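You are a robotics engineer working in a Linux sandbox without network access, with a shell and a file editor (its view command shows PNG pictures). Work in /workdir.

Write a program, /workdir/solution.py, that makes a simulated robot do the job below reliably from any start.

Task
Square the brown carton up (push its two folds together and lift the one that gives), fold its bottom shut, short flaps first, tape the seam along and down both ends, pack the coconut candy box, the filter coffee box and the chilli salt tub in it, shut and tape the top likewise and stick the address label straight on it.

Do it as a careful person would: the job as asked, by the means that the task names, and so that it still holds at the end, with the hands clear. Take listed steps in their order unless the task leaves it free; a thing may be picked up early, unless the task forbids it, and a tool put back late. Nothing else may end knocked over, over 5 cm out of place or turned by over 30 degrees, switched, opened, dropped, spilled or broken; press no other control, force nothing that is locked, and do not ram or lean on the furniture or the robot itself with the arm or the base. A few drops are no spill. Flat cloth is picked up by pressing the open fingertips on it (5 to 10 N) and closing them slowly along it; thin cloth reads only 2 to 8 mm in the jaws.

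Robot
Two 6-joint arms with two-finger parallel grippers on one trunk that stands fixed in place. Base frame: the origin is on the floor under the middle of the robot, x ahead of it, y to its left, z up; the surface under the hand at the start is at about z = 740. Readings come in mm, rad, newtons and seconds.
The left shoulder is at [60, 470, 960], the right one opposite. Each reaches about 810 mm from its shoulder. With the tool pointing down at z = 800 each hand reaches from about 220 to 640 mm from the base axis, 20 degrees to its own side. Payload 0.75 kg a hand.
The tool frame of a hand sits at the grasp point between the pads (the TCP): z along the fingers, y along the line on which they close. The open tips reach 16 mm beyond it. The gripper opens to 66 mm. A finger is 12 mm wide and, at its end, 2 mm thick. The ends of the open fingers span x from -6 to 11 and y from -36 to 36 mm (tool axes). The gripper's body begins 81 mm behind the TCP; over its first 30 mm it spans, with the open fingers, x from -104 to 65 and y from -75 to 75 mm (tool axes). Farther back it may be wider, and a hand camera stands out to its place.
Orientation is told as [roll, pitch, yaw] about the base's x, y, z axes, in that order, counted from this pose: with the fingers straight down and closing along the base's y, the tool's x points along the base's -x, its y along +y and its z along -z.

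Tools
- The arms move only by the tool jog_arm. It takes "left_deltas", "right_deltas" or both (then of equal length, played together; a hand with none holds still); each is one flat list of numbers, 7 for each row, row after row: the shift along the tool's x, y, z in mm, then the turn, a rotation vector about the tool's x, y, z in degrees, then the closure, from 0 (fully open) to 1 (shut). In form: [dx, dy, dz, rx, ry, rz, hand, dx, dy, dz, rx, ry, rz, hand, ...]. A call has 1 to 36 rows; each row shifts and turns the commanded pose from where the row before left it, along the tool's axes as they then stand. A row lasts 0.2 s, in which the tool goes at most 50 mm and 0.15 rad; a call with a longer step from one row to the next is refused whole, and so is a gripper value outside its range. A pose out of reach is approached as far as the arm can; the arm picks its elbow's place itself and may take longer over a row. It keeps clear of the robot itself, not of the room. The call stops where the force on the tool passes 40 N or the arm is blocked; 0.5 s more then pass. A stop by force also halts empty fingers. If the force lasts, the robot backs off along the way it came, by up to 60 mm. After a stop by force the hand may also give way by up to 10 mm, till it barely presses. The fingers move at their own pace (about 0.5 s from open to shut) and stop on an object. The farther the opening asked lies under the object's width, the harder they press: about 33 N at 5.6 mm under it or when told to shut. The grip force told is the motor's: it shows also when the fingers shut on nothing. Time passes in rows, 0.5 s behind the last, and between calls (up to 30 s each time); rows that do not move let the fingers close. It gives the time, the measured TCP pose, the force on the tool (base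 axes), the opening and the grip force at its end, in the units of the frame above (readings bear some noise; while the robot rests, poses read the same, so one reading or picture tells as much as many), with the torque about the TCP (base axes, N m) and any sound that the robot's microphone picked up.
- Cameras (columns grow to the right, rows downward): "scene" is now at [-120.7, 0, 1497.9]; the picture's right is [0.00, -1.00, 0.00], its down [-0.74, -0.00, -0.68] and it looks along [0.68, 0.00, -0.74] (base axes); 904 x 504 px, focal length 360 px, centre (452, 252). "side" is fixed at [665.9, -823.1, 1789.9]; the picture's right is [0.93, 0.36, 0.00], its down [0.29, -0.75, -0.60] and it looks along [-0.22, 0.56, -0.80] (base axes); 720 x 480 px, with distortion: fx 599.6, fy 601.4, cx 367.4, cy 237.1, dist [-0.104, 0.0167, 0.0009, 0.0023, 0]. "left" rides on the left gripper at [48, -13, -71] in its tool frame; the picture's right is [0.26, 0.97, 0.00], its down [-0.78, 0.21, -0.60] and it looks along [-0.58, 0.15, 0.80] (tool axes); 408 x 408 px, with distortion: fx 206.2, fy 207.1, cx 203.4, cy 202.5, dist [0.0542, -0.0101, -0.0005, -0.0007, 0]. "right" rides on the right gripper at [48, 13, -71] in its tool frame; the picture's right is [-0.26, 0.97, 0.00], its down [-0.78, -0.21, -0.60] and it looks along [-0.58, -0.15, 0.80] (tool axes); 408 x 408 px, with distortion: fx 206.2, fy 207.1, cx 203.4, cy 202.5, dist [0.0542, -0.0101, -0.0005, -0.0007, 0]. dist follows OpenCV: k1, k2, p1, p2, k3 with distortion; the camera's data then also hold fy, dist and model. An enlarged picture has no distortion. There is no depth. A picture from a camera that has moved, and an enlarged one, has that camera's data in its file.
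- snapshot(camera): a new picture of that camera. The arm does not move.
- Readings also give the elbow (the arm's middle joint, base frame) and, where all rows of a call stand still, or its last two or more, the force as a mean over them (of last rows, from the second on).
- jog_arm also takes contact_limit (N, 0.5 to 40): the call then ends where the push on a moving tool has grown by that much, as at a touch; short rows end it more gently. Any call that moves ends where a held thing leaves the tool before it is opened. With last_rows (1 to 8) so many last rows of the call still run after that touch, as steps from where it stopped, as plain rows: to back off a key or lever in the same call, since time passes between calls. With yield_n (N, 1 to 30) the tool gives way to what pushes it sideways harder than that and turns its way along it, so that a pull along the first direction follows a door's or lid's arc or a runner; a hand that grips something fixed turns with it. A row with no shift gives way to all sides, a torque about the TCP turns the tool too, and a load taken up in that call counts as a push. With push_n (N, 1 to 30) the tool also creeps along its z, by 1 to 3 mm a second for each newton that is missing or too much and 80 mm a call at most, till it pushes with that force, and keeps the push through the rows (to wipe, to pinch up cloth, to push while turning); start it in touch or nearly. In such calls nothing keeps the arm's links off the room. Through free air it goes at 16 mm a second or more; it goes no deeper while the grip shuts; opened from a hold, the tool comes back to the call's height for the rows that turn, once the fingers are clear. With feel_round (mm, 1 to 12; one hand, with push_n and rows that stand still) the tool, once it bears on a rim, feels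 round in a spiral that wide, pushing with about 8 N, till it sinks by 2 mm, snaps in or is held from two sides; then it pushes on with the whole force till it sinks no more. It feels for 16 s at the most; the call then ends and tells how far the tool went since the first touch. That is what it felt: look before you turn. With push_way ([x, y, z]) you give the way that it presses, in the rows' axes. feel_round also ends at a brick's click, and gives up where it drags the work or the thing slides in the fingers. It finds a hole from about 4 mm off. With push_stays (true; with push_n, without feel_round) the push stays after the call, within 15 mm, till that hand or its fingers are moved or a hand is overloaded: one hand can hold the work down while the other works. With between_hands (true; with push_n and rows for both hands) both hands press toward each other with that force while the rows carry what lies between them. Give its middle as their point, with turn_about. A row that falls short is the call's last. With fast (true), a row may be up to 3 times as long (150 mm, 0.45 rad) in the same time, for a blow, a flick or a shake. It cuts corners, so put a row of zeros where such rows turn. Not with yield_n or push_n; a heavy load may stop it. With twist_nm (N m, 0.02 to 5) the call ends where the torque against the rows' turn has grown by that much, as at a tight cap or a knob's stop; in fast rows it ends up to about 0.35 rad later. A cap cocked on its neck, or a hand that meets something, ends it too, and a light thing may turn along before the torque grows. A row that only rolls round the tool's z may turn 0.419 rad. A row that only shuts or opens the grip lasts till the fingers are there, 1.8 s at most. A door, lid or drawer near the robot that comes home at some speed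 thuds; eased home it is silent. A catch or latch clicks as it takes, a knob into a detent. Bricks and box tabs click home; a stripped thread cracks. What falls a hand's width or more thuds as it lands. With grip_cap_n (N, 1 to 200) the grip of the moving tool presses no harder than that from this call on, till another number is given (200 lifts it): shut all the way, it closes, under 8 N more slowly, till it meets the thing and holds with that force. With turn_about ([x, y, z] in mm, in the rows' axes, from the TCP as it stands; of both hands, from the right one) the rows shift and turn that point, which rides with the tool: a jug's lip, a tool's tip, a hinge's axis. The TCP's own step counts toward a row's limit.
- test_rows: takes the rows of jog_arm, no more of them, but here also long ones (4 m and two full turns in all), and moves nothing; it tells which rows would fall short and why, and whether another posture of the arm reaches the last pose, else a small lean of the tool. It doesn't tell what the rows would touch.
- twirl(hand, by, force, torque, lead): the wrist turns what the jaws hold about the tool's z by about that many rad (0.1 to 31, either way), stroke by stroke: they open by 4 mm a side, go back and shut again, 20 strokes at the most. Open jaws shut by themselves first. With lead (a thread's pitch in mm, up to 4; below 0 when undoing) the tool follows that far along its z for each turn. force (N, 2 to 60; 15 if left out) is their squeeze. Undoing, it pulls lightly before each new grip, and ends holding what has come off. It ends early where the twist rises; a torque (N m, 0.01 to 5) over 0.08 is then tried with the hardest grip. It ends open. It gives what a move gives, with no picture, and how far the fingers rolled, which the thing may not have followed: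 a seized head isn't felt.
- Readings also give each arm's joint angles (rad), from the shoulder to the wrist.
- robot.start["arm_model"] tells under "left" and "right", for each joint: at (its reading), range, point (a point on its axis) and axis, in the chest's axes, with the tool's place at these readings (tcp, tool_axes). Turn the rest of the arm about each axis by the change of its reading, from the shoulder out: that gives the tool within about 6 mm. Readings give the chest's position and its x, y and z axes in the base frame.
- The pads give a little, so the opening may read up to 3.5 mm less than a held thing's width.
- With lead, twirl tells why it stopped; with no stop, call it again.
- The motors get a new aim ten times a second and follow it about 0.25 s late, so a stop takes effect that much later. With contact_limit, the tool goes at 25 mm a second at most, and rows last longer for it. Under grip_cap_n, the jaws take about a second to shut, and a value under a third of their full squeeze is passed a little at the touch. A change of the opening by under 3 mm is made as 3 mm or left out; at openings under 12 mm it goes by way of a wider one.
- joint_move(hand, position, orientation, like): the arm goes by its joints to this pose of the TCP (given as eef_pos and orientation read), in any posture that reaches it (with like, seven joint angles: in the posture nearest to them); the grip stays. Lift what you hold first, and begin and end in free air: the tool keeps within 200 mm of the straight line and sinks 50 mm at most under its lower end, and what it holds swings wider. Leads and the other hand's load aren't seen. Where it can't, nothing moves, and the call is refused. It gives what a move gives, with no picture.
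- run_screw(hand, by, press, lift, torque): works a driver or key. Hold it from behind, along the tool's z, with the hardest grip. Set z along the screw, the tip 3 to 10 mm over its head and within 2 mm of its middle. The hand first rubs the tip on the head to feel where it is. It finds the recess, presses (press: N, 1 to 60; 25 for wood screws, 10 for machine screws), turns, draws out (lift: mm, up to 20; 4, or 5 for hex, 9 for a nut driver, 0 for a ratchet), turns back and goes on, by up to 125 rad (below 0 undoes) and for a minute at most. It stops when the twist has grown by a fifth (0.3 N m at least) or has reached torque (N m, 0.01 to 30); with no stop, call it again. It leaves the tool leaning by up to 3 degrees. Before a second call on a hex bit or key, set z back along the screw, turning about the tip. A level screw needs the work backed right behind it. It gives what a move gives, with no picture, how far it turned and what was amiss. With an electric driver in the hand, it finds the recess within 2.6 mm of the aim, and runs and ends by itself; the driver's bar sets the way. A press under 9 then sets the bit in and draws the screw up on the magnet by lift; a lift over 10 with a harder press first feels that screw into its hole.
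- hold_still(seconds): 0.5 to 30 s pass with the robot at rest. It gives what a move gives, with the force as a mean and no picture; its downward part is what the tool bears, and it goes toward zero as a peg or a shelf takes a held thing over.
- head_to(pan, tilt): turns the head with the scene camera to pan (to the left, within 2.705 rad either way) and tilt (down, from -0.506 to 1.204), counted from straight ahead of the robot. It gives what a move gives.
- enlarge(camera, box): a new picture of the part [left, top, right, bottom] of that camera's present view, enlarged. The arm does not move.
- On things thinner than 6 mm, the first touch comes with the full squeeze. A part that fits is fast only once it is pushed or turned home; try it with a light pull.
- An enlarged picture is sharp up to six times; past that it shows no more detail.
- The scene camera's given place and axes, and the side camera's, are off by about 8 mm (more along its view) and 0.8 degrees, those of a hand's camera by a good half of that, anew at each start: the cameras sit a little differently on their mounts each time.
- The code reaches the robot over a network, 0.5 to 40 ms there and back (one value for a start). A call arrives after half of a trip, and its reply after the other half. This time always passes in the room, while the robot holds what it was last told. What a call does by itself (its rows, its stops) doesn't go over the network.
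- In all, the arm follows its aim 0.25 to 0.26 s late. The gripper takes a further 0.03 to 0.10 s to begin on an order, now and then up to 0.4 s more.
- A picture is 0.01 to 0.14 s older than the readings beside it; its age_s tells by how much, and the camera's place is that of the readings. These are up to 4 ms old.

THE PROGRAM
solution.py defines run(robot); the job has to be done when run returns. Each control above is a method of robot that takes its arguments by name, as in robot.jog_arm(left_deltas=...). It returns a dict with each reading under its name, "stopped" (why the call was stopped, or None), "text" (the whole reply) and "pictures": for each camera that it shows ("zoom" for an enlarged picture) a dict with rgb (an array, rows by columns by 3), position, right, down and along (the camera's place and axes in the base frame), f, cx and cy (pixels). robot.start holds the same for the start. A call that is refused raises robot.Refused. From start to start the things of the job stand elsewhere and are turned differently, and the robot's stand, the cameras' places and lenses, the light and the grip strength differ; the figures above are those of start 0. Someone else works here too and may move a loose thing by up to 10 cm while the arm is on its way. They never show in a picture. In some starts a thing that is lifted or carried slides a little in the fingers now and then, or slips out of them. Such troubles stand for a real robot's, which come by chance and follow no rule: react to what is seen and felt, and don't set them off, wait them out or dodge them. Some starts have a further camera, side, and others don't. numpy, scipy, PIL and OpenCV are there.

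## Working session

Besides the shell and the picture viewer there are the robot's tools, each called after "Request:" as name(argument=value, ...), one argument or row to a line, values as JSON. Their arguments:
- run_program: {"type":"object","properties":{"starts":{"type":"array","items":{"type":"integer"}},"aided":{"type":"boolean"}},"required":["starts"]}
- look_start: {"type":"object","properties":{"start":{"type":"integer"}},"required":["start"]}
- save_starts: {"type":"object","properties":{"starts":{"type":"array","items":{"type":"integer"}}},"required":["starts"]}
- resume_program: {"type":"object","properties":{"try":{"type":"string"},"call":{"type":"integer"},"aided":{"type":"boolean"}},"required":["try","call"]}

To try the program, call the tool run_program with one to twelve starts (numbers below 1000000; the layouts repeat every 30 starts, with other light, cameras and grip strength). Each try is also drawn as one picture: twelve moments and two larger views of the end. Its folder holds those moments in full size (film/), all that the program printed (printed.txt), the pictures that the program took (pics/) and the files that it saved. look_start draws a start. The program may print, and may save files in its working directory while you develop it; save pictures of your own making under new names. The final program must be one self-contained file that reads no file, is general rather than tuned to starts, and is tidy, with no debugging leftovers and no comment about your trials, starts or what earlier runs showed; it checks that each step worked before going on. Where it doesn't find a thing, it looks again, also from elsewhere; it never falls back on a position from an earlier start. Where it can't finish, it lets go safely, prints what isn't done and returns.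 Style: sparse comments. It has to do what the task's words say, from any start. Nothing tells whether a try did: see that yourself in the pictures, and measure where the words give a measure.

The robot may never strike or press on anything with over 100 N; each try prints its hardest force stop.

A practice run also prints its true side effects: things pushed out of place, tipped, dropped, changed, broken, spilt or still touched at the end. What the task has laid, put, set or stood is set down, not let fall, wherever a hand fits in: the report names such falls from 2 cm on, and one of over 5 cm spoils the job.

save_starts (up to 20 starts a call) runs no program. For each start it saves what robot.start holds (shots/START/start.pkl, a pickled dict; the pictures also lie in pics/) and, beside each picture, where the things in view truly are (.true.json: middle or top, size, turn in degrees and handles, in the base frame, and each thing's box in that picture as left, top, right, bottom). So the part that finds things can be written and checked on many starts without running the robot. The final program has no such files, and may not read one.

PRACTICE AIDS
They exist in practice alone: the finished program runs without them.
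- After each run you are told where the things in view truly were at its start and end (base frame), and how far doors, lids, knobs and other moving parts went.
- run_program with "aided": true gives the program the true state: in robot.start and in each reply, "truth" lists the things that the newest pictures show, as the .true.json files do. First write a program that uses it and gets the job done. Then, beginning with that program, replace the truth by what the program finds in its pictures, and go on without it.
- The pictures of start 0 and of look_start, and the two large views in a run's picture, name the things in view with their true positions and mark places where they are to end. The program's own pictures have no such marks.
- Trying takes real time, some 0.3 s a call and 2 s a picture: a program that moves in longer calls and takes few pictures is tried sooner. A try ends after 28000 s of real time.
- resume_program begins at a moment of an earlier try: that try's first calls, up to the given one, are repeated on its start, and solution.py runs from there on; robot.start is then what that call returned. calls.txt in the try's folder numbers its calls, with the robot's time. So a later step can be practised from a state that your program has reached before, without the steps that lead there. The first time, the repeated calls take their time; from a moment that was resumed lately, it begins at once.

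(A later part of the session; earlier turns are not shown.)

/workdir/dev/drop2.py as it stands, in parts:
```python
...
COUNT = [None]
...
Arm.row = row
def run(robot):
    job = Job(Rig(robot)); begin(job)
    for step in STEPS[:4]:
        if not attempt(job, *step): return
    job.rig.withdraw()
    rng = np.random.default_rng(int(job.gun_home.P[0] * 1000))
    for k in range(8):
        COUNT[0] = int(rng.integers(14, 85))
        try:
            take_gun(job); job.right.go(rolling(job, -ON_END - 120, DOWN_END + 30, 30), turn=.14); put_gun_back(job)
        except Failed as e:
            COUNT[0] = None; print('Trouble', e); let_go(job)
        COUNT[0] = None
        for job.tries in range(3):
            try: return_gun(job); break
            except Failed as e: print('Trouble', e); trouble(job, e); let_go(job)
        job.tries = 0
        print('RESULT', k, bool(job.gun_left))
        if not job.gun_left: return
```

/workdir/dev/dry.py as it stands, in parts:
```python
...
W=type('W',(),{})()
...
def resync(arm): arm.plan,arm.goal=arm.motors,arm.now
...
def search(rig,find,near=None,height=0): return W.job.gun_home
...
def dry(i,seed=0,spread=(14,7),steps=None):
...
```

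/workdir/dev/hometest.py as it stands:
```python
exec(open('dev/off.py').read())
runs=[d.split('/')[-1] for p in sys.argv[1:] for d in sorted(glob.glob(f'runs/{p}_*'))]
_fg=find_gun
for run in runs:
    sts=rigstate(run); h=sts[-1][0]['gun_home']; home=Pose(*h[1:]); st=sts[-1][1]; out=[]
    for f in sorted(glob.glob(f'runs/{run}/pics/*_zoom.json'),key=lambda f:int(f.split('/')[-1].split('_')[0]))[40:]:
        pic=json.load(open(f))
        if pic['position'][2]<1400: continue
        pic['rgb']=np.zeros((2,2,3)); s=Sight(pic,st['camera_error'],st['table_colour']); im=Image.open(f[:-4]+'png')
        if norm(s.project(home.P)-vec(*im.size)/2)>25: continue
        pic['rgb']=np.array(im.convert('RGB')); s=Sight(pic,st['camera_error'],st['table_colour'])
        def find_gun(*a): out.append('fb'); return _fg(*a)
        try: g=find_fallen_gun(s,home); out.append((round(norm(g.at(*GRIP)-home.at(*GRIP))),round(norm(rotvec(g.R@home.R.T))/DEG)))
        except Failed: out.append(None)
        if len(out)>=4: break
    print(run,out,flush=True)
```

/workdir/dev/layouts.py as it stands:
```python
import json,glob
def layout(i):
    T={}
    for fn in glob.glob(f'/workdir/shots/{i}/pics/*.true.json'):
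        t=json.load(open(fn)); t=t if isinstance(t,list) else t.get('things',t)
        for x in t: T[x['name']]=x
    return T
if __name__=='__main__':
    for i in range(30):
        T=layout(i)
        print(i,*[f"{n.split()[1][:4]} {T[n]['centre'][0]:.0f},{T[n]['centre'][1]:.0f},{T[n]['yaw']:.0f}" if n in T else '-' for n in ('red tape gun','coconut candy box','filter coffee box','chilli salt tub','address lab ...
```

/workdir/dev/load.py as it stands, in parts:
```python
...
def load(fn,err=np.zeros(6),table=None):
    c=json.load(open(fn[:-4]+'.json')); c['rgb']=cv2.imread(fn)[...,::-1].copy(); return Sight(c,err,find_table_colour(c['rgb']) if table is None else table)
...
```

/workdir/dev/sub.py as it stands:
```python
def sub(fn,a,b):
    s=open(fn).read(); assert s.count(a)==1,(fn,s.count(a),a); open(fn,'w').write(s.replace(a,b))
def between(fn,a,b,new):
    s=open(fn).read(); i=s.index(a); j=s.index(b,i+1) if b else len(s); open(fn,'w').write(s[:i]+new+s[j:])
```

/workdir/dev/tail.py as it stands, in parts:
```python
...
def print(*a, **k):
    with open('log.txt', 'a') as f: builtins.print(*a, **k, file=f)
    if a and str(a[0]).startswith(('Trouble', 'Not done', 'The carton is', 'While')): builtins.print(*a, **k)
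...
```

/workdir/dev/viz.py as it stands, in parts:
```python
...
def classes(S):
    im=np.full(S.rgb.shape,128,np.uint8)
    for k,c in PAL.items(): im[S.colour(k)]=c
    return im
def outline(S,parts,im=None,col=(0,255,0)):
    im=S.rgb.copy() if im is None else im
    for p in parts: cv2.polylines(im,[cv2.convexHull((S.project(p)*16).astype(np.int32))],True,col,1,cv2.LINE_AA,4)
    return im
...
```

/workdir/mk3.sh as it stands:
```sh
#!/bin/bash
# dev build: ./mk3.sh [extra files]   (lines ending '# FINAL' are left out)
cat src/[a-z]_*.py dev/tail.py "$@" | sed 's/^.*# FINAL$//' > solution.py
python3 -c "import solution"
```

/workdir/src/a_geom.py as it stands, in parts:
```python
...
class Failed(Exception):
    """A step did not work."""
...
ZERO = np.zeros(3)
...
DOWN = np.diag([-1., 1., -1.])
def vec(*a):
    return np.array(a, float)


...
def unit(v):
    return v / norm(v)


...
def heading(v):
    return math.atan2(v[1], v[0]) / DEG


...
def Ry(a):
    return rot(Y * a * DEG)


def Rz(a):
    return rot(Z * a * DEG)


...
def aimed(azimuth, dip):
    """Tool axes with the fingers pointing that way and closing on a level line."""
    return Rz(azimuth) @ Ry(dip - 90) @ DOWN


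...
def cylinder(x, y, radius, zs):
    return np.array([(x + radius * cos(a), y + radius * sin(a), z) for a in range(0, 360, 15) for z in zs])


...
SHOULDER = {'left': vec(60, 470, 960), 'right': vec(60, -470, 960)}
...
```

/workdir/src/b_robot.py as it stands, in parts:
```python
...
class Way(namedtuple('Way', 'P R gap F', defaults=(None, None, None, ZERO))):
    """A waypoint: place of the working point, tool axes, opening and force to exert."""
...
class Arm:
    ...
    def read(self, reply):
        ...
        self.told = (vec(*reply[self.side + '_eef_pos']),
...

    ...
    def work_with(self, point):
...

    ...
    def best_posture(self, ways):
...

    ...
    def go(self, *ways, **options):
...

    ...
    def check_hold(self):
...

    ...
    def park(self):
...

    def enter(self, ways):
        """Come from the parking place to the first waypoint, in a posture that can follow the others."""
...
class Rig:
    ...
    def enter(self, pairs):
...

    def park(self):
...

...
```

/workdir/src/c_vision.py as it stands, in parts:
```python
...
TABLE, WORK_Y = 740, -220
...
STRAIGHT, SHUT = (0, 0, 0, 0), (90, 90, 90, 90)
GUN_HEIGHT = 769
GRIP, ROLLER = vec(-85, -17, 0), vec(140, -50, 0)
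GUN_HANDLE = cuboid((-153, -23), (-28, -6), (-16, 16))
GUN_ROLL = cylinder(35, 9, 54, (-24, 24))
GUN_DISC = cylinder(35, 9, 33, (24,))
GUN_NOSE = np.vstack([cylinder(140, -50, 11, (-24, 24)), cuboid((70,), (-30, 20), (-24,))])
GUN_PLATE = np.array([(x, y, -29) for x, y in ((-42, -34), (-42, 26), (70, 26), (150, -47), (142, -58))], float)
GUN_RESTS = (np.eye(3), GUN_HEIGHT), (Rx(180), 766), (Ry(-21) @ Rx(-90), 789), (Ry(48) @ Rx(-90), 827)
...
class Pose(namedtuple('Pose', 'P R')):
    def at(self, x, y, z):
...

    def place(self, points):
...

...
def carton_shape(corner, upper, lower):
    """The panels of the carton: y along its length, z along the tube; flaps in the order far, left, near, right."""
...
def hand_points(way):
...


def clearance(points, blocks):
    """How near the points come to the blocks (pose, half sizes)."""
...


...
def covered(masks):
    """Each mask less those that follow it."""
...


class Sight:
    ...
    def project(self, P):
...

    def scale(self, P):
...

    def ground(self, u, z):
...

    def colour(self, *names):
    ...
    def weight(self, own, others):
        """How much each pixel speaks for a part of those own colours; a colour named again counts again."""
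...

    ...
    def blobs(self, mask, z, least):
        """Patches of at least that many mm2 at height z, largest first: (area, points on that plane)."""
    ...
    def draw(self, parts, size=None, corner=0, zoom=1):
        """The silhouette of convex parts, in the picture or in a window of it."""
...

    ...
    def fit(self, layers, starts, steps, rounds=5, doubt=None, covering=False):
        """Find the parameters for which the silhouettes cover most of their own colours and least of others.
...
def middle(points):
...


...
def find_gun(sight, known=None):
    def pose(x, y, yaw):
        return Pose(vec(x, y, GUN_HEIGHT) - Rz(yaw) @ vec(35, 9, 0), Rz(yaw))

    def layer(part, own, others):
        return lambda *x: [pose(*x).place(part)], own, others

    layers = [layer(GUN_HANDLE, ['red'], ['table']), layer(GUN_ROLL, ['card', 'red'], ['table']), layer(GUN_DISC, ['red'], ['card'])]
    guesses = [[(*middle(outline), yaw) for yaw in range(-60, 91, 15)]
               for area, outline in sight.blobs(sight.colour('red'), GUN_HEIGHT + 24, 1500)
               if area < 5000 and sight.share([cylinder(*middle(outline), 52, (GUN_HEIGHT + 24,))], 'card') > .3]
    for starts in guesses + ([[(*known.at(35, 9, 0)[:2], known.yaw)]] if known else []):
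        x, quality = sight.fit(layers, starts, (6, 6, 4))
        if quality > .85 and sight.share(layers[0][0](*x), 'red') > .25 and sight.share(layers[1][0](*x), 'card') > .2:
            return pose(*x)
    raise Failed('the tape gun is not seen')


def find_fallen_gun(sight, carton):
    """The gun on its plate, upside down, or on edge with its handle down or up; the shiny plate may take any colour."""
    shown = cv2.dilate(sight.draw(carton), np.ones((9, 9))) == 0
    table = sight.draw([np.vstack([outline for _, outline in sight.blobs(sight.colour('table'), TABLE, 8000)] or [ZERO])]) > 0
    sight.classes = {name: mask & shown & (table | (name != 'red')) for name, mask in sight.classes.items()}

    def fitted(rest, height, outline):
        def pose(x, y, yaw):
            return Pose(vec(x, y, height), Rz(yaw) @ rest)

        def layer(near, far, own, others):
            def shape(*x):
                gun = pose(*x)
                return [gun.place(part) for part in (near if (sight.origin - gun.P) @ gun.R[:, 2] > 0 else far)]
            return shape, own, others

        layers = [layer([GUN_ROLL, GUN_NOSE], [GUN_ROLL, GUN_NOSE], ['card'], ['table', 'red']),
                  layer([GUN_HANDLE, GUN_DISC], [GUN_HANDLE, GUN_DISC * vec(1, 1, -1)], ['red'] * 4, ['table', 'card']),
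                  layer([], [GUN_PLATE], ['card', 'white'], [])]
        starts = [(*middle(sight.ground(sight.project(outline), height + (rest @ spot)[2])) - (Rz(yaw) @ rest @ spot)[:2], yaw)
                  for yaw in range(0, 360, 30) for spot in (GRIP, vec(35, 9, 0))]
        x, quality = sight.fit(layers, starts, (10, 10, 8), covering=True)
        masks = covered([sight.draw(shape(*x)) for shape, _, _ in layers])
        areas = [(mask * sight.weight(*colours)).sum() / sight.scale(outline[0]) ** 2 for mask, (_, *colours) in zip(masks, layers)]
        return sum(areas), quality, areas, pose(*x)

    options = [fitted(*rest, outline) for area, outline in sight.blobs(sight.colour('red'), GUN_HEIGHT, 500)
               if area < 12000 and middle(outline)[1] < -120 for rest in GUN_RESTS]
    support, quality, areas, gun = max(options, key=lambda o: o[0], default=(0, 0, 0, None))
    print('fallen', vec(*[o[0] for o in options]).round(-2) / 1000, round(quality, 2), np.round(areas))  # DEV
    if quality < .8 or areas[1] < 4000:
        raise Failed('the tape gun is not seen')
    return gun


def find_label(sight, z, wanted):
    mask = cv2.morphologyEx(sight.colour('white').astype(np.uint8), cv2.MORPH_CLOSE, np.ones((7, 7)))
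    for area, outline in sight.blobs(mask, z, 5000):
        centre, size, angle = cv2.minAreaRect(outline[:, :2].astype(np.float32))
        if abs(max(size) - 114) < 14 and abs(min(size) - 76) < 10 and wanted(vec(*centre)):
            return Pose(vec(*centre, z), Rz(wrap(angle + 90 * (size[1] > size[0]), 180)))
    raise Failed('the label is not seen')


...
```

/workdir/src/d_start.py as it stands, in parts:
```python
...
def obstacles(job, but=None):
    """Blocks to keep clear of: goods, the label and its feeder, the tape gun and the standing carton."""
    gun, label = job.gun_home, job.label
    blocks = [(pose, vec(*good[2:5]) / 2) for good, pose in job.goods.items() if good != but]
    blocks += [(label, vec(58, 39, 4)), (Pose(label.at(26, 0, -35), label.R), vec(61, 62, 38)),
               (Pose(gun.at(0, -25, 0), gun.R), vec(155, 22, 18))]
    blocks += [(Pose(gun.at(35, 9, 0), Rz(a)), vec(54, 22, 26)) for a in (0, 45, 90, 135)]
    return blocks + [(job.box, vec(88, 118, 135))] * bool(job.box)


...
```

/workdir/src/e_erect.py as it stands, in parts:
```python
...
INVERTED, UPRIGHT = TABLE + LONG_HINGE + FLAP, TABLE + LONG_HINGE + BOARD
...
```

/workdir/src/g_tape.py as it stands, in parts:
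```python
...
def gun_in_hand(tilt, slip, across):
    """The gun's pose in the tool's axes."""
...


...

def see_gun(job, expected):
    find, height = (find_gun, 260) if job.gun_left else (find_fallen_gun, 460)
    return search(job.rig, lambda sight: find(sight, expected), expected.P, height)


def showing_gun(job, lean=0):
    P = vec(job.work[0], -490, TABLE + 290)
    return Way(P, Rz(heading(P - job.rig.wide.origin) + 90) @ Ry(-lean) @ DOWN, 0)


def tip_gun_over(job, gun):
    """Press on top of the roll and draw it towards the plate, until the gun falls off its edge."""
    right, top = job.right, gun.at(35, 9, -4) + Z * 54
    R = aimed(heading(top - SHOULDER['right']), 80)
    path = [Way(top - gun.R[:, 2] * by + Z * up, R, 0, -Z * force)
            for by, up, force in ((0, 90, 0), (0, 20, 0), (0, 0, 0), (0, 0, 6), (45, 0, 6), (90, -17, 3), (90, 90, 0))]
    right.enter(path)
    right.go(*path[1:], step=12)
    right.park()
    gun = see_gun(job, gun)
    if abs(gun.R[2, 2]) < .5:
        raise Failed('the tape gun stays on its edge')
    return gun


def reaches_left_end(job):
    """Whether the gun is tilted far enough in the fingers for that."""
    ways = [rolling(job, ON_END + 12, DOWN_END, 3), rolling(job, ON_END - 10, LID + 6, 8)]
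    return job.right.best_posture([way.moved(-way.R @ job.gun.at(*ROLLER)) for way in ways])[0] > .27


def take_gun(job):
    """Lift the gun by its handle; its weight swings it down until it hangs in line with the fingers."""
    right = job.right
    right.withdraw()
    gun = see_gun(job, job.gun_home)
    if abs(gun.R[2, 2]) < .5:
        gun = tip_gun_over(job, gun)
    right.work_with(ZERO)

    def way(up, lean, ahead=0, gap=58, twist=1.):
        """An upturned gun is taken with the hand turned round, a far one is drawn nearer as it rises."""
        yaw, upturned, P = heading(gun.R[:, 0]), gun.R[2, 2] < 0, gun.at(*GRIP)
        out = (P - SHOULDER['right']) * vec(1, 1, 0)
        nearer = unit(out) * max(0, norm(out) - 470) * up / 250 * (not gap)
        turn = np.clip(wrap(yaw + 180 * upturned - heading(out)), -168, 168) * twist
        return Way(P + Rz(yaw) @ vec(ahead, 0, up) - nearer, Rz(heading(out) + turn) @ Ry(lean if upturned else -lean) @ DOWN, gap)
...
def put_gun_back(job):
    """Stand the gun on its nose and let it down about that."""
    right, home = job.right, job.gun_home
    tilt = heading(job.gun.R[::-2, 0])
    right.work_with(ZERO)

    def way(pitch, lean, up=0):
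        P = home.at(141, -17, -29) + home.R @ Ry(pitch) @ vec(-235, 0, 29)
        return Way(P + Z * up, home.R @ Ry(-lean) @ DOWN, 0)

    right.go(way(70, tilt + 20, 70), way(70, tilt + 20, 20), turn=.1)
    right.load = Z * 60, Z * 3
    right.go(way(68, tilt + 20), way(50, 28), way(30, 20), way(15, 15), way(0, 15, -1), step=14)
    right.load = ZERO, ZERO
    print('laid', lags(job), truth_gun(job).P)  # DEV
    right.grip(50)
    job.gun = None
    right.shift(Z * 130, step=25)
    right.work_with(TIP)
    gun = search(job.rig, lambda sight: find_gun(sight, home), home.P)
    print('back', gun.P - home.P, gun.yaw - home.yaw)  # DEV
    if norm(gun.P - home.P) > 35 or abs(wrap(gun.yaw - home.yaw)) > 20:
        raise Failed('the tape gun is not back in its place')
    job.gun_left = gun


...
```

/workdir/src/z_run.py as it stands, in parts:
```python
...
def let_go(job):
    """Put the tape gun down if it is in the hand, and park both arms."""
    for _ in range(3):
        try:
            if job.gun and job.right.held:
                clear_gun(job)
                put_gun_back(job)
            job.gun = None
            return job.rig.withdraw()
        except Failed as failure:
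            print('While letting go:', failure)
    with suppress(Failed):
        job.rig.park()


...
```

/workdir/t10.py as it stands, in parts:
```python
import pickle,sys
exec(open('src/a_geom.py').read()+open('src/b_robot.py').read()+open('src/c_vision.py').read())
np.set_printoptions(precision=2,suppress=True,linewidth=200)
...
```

```bash
cd /workdir && cat dev/dry.py && python3 -c "
import pickle; g=pickle.load(open('dev/guns.pkl','rb')); print(type(g), list(g.items())[:2] if isinstance(g,dict) else g[:2])"
```

```text
"""Kinematic dry run: python3 dev/dry.py [layouts]"""
import sys, pickle, inspect, glob, math
sys.path.insert(0,'/workdir/dev')
from layouts import layout
src=''.join(open(f).read() for f in sorted(glob.glob('/workdir/src/[a-z]_*.py')))
exec('\n'.join(l if not l.endswith('# DEV') else '' for l in src.split('\n')))
GUNS=pickle.load(open('/workdir/dev/guns.pkl','rb'))
EDGES=pickle.load(open('/workdir/dev/edges.pkl','rb'))
W=type('W',(),{})()
def where():
    return [f.function for f in inspect.stack(0)[2:] if f.function not in ('go','play','both','shift','grip','<listcomp>','enter','jump','park','row','_row','fake_call','call','<dictcomp>')][0]
class Dummy:
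    def share(s,*a): return 1
def fake_call(rig,tool,**k):
    for a in rig.arms:
        if tool=='jog_arm' and a.side+'_deltas' in k:
            a.motors=a.plan.copy(); a.gap=a.goal.gap
            if a.gap==0:
                names=[f.function for f in inspect.stack(0)]
                if a.side=='right' and ('take_gun' in names or W.job.gun): a.gap=22
                if 'pick' in names or 'put_in' in names or 'hand_over' in names: a.gap=W.good.width-1.5
    return {'text':'','stopped':None}
Rig.call=fake_call
Rig.look=lambda *a,**k: Dummy(); Arm.look=lambda *a: Dummy(); Rig.face=lambda *a: 0
def note(kind,val):
    key=(W.step,W.at,kind); W.notes[key]=min(val,W.notes.get(key,1e9))
def check(arm,q,jump=False):
    job=W.job; p,R=chain(arm.side,q)[:2]
    pts=hand_points(Way(p+R@TIP,R,arm.goal.gap))
    blocks=[(pose,vec(*g[2:5])/2) for g,pose in job.goods.items() if not (W.at in('pick','put_in','hand_over','carrying','drag') and g==W.good or W.at=='drag' or g in job.packed)]
    ob=obstacles(job)[len(job.goods):]
    if W.at!='take_label': blocks+=ob[:2]
    if not job.gun and W.at not in('take_gun','put_gun_back'): blocks+=ob[2:7]
    if blocks: note(arm.side[0]+'-things',clearance(pts,blocks))
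    note(arm.side[0]+'-table',pts[16:,2].min()-TABLE)
    if jump and job.box: note(arm.side[0]+'-jumpbox',clearance(pts,[(Pose(job.box.P+Z*(0 if job.box.P[2]==INVERTED or not job.folded else -40),job.box.R),vec(84,114,W.top if job.box.P[2]==INVERTED or not job.folded else 94))]))
    note(arm.side[0]+'-room',100*min((q-LOW).min(),(HIGH-q).min()))
def _row(arm,way):
    q=arm.joints(way,arm.plan); note(arm.side[0]+'-swing',100*(.5-np.abs(q-arm.plan).max())); arm.plan,arm.goal=q,way; check(arm,q); return [0]*7
Arm.row=_row
_play=Rig.play
def play(rig,*a,**k):
    W.at=where(); return _play(rig,*a,**k)
Rig.play=play
def jump(arm,q):
    W.at=where()+'/jump'; W.top=54 if W.job.folded else 131
    for u in np.linspace(0,1,12)[1:]: check(arm,arm.plan+(q-arm.plan)*u,True)
    arm.plan=q; arm.motors=q.copy(); arm.goal=arm.way_at(q)
Arm.jump=jump
Rig.settle=lambda *a: 0
def resync(arm): arm.plan,arm.goal=arm.motors,arm.now
Arm.resync=resync
def touch_table(job): job.touches=[1]
def jitter(mm,deg): return vec(*W.rng.uniform(-mm,mm,2),0),Rz(W.rng.uniform(-deg,deg))
def see_flat(job):
    if where()=='make_room':
        W.n+=1
        if W.n==3:
            d,R=jitter(7,3); W.flat=Pose(roomiest_place(job)+d,R)
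    job.lying=vec(*W.flat.P[:2],W.flat.yaw,2,0); return W.flat
def see_lying(job,corners,free=0):
    c={(2,8,15):12,(2,20,35,50):22,(40,70,90,112):112,(25,45,75,90,105):91}.get(corners,corners[0])
    job.lying[3]=c; return W.flat,c
def see_box(job,upper,corner=90):
    if W.seen!=(W.step,where()) and where() not in('unmoved','put_in','set_back'):
        d,R=jitter(*W.spread); job.box=Pose(vec(*job.work[:2],job.box.P[2])+d,R)
    W.seen=(W.step,where()); return job.box
def see_label(job): return job.label
def see_goods(job): job.goods={g:p for g,p in job.goods.items() if g not in job.packed}
def search(rig,find,near=None,height=0): return W.job.gun_home
def find_held_gun(*a): return vec(W.rng.uniform(12,24),W.rng.uniform(-5,5),-3)
def seam_is_bare(job): return where()=='tape'
def bare_spots(*a): return []
def fit_good(sight,good,*a): W.good=good; return W.job.goods[good],1
_pick=pick
def pick(job,arm,grasp,onward): W.good=grasp.good; W.plan.append(arm.side[0]+grasp.good.colour); _pick(job,arm,grasp,onward)
_drag=drag
def drag(job,good):
    W.plan.append('drag'+good.colour); W.good=good; _drag(job,good); job.goods[good]=Pose(vec(*job.left.goal.P[:2],job.goods[good].P[2]),job.goods[good].R)
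_li=look_inside
def look_inside(job,good):
    try: _li(job,good)
    except AttributeError: pass
    job.packed.append(good); job.carried=None
def find_held_label(*a): return vec(0,0,0,30)
def check_label(job): pass
def dry(i,seed=0,spread=(14,7),steps=None):
    T=layout(i); W.rng=np.random.default_rng(seed*100+i); W.notes={}; W.n=0; W.seen=0; W.spread=spread; W.plan=[]; W.packed={}
    rig=Rig.__new__(Rig); rig.arms=[]
    for side in('left','right'):
        a=Arm.__new__(Arm); a.rig,a.side,a.zero,a.mount,a.point,a.load,a.gap=rig,side,np.zeros(6),ZERO,TIP,(ZERO,ZERO),OPEN
        a.outward=Y if side=='left' else -Y; a.goal=Way(gap=OPEN); a.held=None; a.motors=np.r_[PARKED,RESTING]; a.resync(); rig.arms.append(a)
    rig.left,rig.right=rig.arms; rig.wide=Dummy(); rig.wide.origin=vec(-120,0,1498)
    job=W.job=Job(rig); c=T['brown carton inside']; yaw=c['yaw']+90
    W.flat=Pose(vec(*c.get('top',c.get('centre'))[:2],TABLE)+Rz(yaw)@X*45,Rz(yaw))
    job.edge=EDGES.get(i,255); job.work=vec(np.clip(job.edge+90,365,410),WORK_Y,TABLE)
    g=GUNS[i]; job.gun_home=job.gun_left=Pose(vec(g[0],g[1],GUN_HEIGHT),Rz(g[2]))
    job.goods={g:Pose(vec(*T[g.name]['centre']),Rz(T[g.name]['yaw'])) for g in GOODS}
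    l=T['address label']; job.label=Pose(vec(*l['centre']),Rz(l['yaw']+90))
    out=[]
    for n,(name,step,_) in enumerate(STEPS[1:],1):
        W.step=f'{n}{step.__name__}'
        try: step(job)
        except Failed as e:
            out.append(f'FAIL {W.step} {[f.function for f in inspect.trace()][1:3]} {str(e)[:70]}')
            job.gun=None
            for a in rig.arms: a.point=TIP; a.motors=np.r_[PARKED,RESTING]; a.resync()
            if n<=2: job.box=Pose(vec(*job.work[:2],INVERTED),np.eye(3))
            if n==6: job.box,job.folded=Pose(vec(*job.work[:2],UPRIGHT),np.eye(3)),False
            if n==7: job.goods={}
    lim={'things':3,'table':3,'jumpbox':8,'room':4,'swing':20}
    out+=[f'{s}.{a}.{k}={v:.0f}' for (s,a,k),v in W.notes.items() if v<lim[k[2:]]]
    return out
if __name__=='__main__':
    for i in [int(a) for a in sys.argv[1:]] or range(30):
        print(i,*dry(i),W.plan,sep=' | ',flush=True)
<class 'dict'> [(0, (np.float64(430.0), np.float64(-503.0), 33, 0, 'scene')), (1, (np.float64(422.0), np.float64(-534.0), 10, 1, 'scene'))]
```

```bash
cd /workdir && python3 - <<'EOF'
exec(open('dev/sub.py').read())
f='src/c_vision.py'
between(f,"def find_fallen_gun","def find_label",'''def find_fallen_gun(sight, carton):
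    """The gun on its plate, upside down, or on edge with its handle down or up; the shiny plate may show any colour."""
    shown = cv2.dilate(sight.draw(carton), np.ones((9, 9))) == 0
    table = [outline for _, outline in sight.blobs(sight.colour('table'), TABLE, 8000)]
    sight.classes = {name: mask & shown for name, mask in sight.classes.items()}
    sight.classes['red'] &= sight.draw(table and [np.vstack(table)]) > 0

    def fitted(rest, height, outline):
        def pose(x, y, yaw):
            return Pose(vec(x, y, height), Rz(yaw) @ rest)

        def layer(from_hub, from_plate, own, others):
            def shape(*x):
                gun = pose(*x)
                return [gun.place(part) for part in (from_hub if (sight.origin - gun.P) @ gun.R[:, 2] > 0 else from_plate)]
            return shape, own, others

        layers = [layer([GUN_ROLL, GUN_NOSE], [GUN_ROLL, GUN_NOSE], ['card'], ['table', 'red']),
                  layer([GUN_HANDLE, GUN_DISC], [GUN_HANDLE, GUN_DISC * vec(1, 1, -1)], ['red'] * 4, ['table', 'card']),
                  layer([], [GUN_PLATE], ['card', 'white'], [])]
        starts = [(*middle(sight.ground(sight.project(outline), height + (rest @ spot)[2])) - (Rz(yaw) @ rest @ spot)[:2], yaw)
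                  for yaw in range(0, 360, 30) for spot in (GRIP, HUB)]
        x, quality = sight.fit(layers, starts, (10, 10, 8), covering=True)
        masks = covered([sight.draw(shape(*x)) for shape, _, _ in layers])
        roll, red, plate = ((mask * sight.weight(*colours)).sum() for mask, (_, *colours) in zip(masks, layers))
        return (roll + red + plate) * (quality > .8 and red > 4000 * sight.scale(outline[0]) ** 2), pose(*x)

    options = [fitted(*rest, outline) for area, outline in sight.blobs(sight.colour('red'), GUN_HEIGHT, 500)
               if area < 12000 and middle(outline)[1] < -120 for rest in GUN_RESTS]
    support, gun = max(options, key=lambda o: o[0], default=(0, None))
    print('fallen', vec(*[o[0] for o in options]).round(-3) / 1000)  # DEV
    if support <= 0:
        raise Failed('the tape gun is not seen')
    return gun


''')
sub(f,"""GRIP, ROLLER = vec(-85, -17, 0), vec(140, -50, 0)""","""GRIP, HUB, ROLLER = vec(-85, -17, 0), vec(35, 9, 0), vec(140, -50, 0)""")
sub(f,"GUN_ROLL = cylinder(35, 9, 54, (-24, 24))\nGUN_DISC = cylinder(35, 9, 33, (24,))\nGUN_NOSE = np.vstack([cylinder(140, -50, 11, (-24, 24))","GUN_ROLL = cylinder(*HUB[:2], 54, (-24, 24))\nGUN_DISC = cylinder(*HUB[:2], 33, (24,))\nGUN_NOSE = np.vstack([cylinder(*ROLLER[:2], 11, (-24, 24))")
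sub(f,"Rz(yaw) @ vec(35, 9, 0), Rz(yaw))","Rz(yaw) @ HUB, Rz(yaw))")
sub(f,"known.at(35, 9, 0)[:2]","known.at(*HUB)[:2]")
sub('src/d_start.py',"gun.at(35, 9, 0)","gun.at(*HUB)")
f='src/g_tape.py'
between(f,"def see_gun","def showing_gun",'''def see_gun(job, expected):
    if job.gun_left:
        return search(job.rig, lambda sight: find_gun(sight, expected), expected.P)
    carton = job.box.place(carton_shape(90, SHUT, STRAIGHT))
    return search(job.rig, lambda sight: find_fallen_gun(sight, carton), expected.P, 460)


''')
between(f,"def tip_gun_over","def reaches_left_end",'''def on_edge(gun):
    return abs(gun.R[2, 2]) < .5


def room_by_carton(job, points):
    return clearance(points, [(job.box, vec(88, 118, 85))])


def draw_gun(job, gun):
    """Press on top of the roll and draw it away from the carton; if it stands on edge, across, until it falls over."""
    right, hub = job.right, gun.at(*HUB)
    top, along, sink = hub + Z * 26, unit((hub - job.box.P) * vec(.5, 1, 0)), 0
    if on_edge(gun):
        top, along, sink = hub + Z * 54, -gun.R[:, 2], 17
        if room_by_carton(job, gun.place(GUN_ROLL) + along * 100) < 20:
            along = -along

    def path(R):
        return [Way(top + along * by + Z * up, R, 0, -Z * force) for by, up, force in (
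            (0, 90, 0), (0, 20, 0), (0, 0, 0), (0, 0, 6), (45, 0, 6), (90, -sink, 3 if sink else 6), (90, 90, 0))]

    def worth(ways):
        return right.best_posture(ways)[0] > 0, min(room_by_carton(job, hand_points(ways[2])), 20)

    leans = (heading(top - SHOULDER['right']), 80), (heading(job.box.P - top), 65), (heading(job.box.P - top), 50)
    ways = max((path(aimed(*lean)) for lean in leans), key=worth)
    right.enter(ways)
    right.go(*ways[1:], step=12)
    right.park()


def find_gun_to_take(job):
    """Where the gun lies, after laying a fallen one flat and clear of the carton."""
    gun = see_gun(job, job.gun_home)
    for _ in range(3):
        hand = hand_points(Way(gun.at(*GRIP) - Z * 16, Rz(heading(gun.R[:, 0])) @ DOWN, 58))
        print('gun room', round(room_by_carton(job, hand)), gun.R[2].round(1))  # DEV
        if job.gun_left or not on_edge(gun) and room_by_carton(job, hand) > 10:
            return gun
        draw_gun(job, gun)
        gun = see_gun(job, gun)
    raise Failed('the tape gun does not lie free')


''')
sub(f,"""    gun = see_gun(job, job.gun_home)
    if abs(gun.R[2, 2]) < .5:
        gun = tip_gun_over(job, gun)
    right.work_with(ZERO)""","""    gun = find_gun_to_take(job)
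    right.work_with(ZERO)""")
sub(f,"    tilt = heading(job.gun.R[::-2, 0])\n","    lean = max(heading(job.gun.R[::-2, 0]), 0) + 20\n")
sub(f,"right.go(way(70, tilt + 20, 70), way(70, tilt + 20, 20), turn=.1)","right.go(way(70, lean, 70), way(70, lean, 20), turn=.1)")
sub(f,"way(68, tilt + 20)","way(68, lean)")
sub(f,"    def way(pitch, lean, up=0):\n        P = home.at(141, -17, -29) + home.R @ Ry(pitch) @ vec(-235, 0, 29)\n        return Way(P + Z * up, home.R @ Ry(-lean) @ DOWN, 0)","    def way(pitch, slant, up=0):\n        P = home.at(141, -17, -29) + home.R @ Ry(pitch) @ vec(-235, 0, 29)\n        return Way(P + Z * up, home.R @ Ry(-slant) @ DOWN, 0)")
sub('src/z_run.py',"""            if job.gun and job.right.held:""","""            job.right.check_hold()
            if job.gun and job.right.held:""")
EOF
cat > /tmp/t.py <<'EOF'
sys_argv=0
exec(open('dev/dry.py').read().split("if __name__")[0])
out=[]
for i in range(30):
    dry(i); job=W.job; right=job.right
    job.box=Pose(vec(*job.work[:2],INVERTED),np.eye(3)); gun=job.gun_home
    hand = hand_points(Way(gun.at(*GRIP) - Z * 16, Rz(heading(gun.R[:, 0])) @ DOWN, 58))
    r=[]
    for tilt in (-40,0,20,32):
        right.point=ZERO; w=showing_gun(job); q=right.best_posture([w])[1]; right.motors=q; right.resync(); job.gun=gun_in_hand(tilt,0,-4); right.held=None
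        try: put_gun_back(job); r.append('ok')
        except Failed as e: r.append('F')
    out.append(f'{i}:{room_by_carton(job,hand):.0f} '+''.join(r))
print(*out,sep=' | ')
EOF
python3 /tmp/t.py
```

```text
0:141 okokokok | 1:147 okokokok | 2:153 okokokok | 3:50 okokokok | 4:89 okokokok | 5:102 okokokok | 6:49 okokokok | 7:160 okokokok | 8:98 okokokok | 9:122 okokokok | 10:104 okokokok | 11:141 FFokok | 12:139 okokokok | 13:179 okokokok | 14:125 okokokok | 15:104 okokokok | 16:142 okokokok | 17:131 okokokok | 18:71 okokokok | 19:121 okokokok | 20:84 okokokok | 21:148 okokokok | 22:149 okokokok | 23:107 okokokok | 24:40 okokokok | 25:90 okokokok | 26:156 okokokok | 27:120 okokokok | 28:72 okokokok | 29:110 okokokok
```

```bash
cd /workdir && sed -i 's/lean = max(heading(job.gun.R\[::-2, 0\]), 0) + 20/lean = max(heading(job.gun.R[::-2, 0]), 10) + 20/' src/g_tape.py && python3 /tmp/t.py | tr '|' '\n' | grep F; 
python3 - <<'EOF'
s=open('dev/hometest.py').read()
s=s.replace("        def find_gun(*a): out.append('fb'); return _fg(*a)\n","")
s=s.replace("g=find_fallen_gun(s,home)","g=find_fallen_gun(s,Pose(vec(*sts[-1][0]['work'][:2],INVERTED),np.eye(3)).place(carton_shape(90,SHUT,STRAIGHT)))").replace("len(out)>=4","len(out)>=2")
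open('dev/hometest.py','w').write(s)
EOF
python3 dev/hometest.py 090 089 087 086; python3 dev/falltest.py 094 2>&1 | grep BAD | cut -c1-150
```

```text
090_start63 [(4, 0), (4, 0)]
090_start65 [(1, 0), (1, 0)]
090_start67 [(3, 0), (2, 0)]
090_start70 [(1, 0), (1, 0)]
090_start75 [(6, 1), (6, 1)]
090_start77 [(2, 0), (3, 0)]
090_start80 [(4, 0), (4, 0)]
090_start81 [(2, 0), (2, 0)]
090_start82 [(1, 0), (1, 0)]
090_start83 [(1, 0), (1, 0)]
090_start84 [(1, 0), (3, 1)]
090_start88 [(1, 1), (1, 1)]
089_start32 [(5, 0), (6, 0)]
089_start34 [(2, 0), (2, 0)]
089_start35 [(3, 0), (3, 0)]
089_start36 [(2, 0), (2, 0)]
089_start37 [(4, 0), (5, 0)]
089_start38 [(2, 0), (1, 0)]
089_start39 [(5, 0), (5, 1)]
089_start46 [(6, 0), (6, 0)]
087_start30 [(1, 0), (0, 0)]
087_start31 [(2, 1), (2, 1)]
087_start34 [(2, 0), (2, 0)]
087_start42 [(1, 0), (1, 1)]
087_start43 [(1, 0), (1, 0)]
087_start44 [(1, 0), (1, 0)]
087_start46 [(3, 0), (3, 0)]
087_start57 [(3, 0), (4, 0)]
086_start11 [(6, 0), (5, 0)]
086_start13 []
086_start14 []
086_start19 [(4, 0), (4, 0)]
086_start25 [(1, 0), (0, 0)]
086_start26 [(4, 0), (5, 0)]
  BAD 094_start10/fallen288.pkl 799.0 [-0.3 -0.2 -0.9] [ 31. -25. -57.] [-13.  58.   8.] 90 2s
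  BAD 094_start2/fallen322.pkl 767.0 [ 0.1 -0.  -1. ] [-13.  13.   7.] [-6. 72. -0.] 179 4s
  BAD 094_start8/fallen288.pkl 785.0 [ 0.4 -0.9  0. ] [-3. 13. 12.] [3. 5. 1.] 7 5s
  BAD 094_start8/fallen399.pkl 761.0 [ 0.9  0.3 -0.3] none 2s
```

```bash
cd /workdir && python3 - <<'EOF'
a=open('dev/drop.py').read(); b=open('dev/drop2.py').read()
s=a[:a.index('def see_gun(job')]+b[:b.index('def run(robot)')]+'''_tape = tape
def tape(job):
    rng = np.random.default_rng(int(job.gun_home.P[0] * 1000) + job.rig.n)
    COUNT[0] = int(rng.integers(14, 110)) if not job.tries else None
    try: _tape(job)
    finally: COUNT[0] = None
STEPS = [(n, tape if f is _tape else f, t) for n, f, t in STEPS]
TRIES = 6
'''
open('dev/drop3.py','w').write(s)
EOF
./mk3.sh dev/drop3.py
```

```text
(no output)
```

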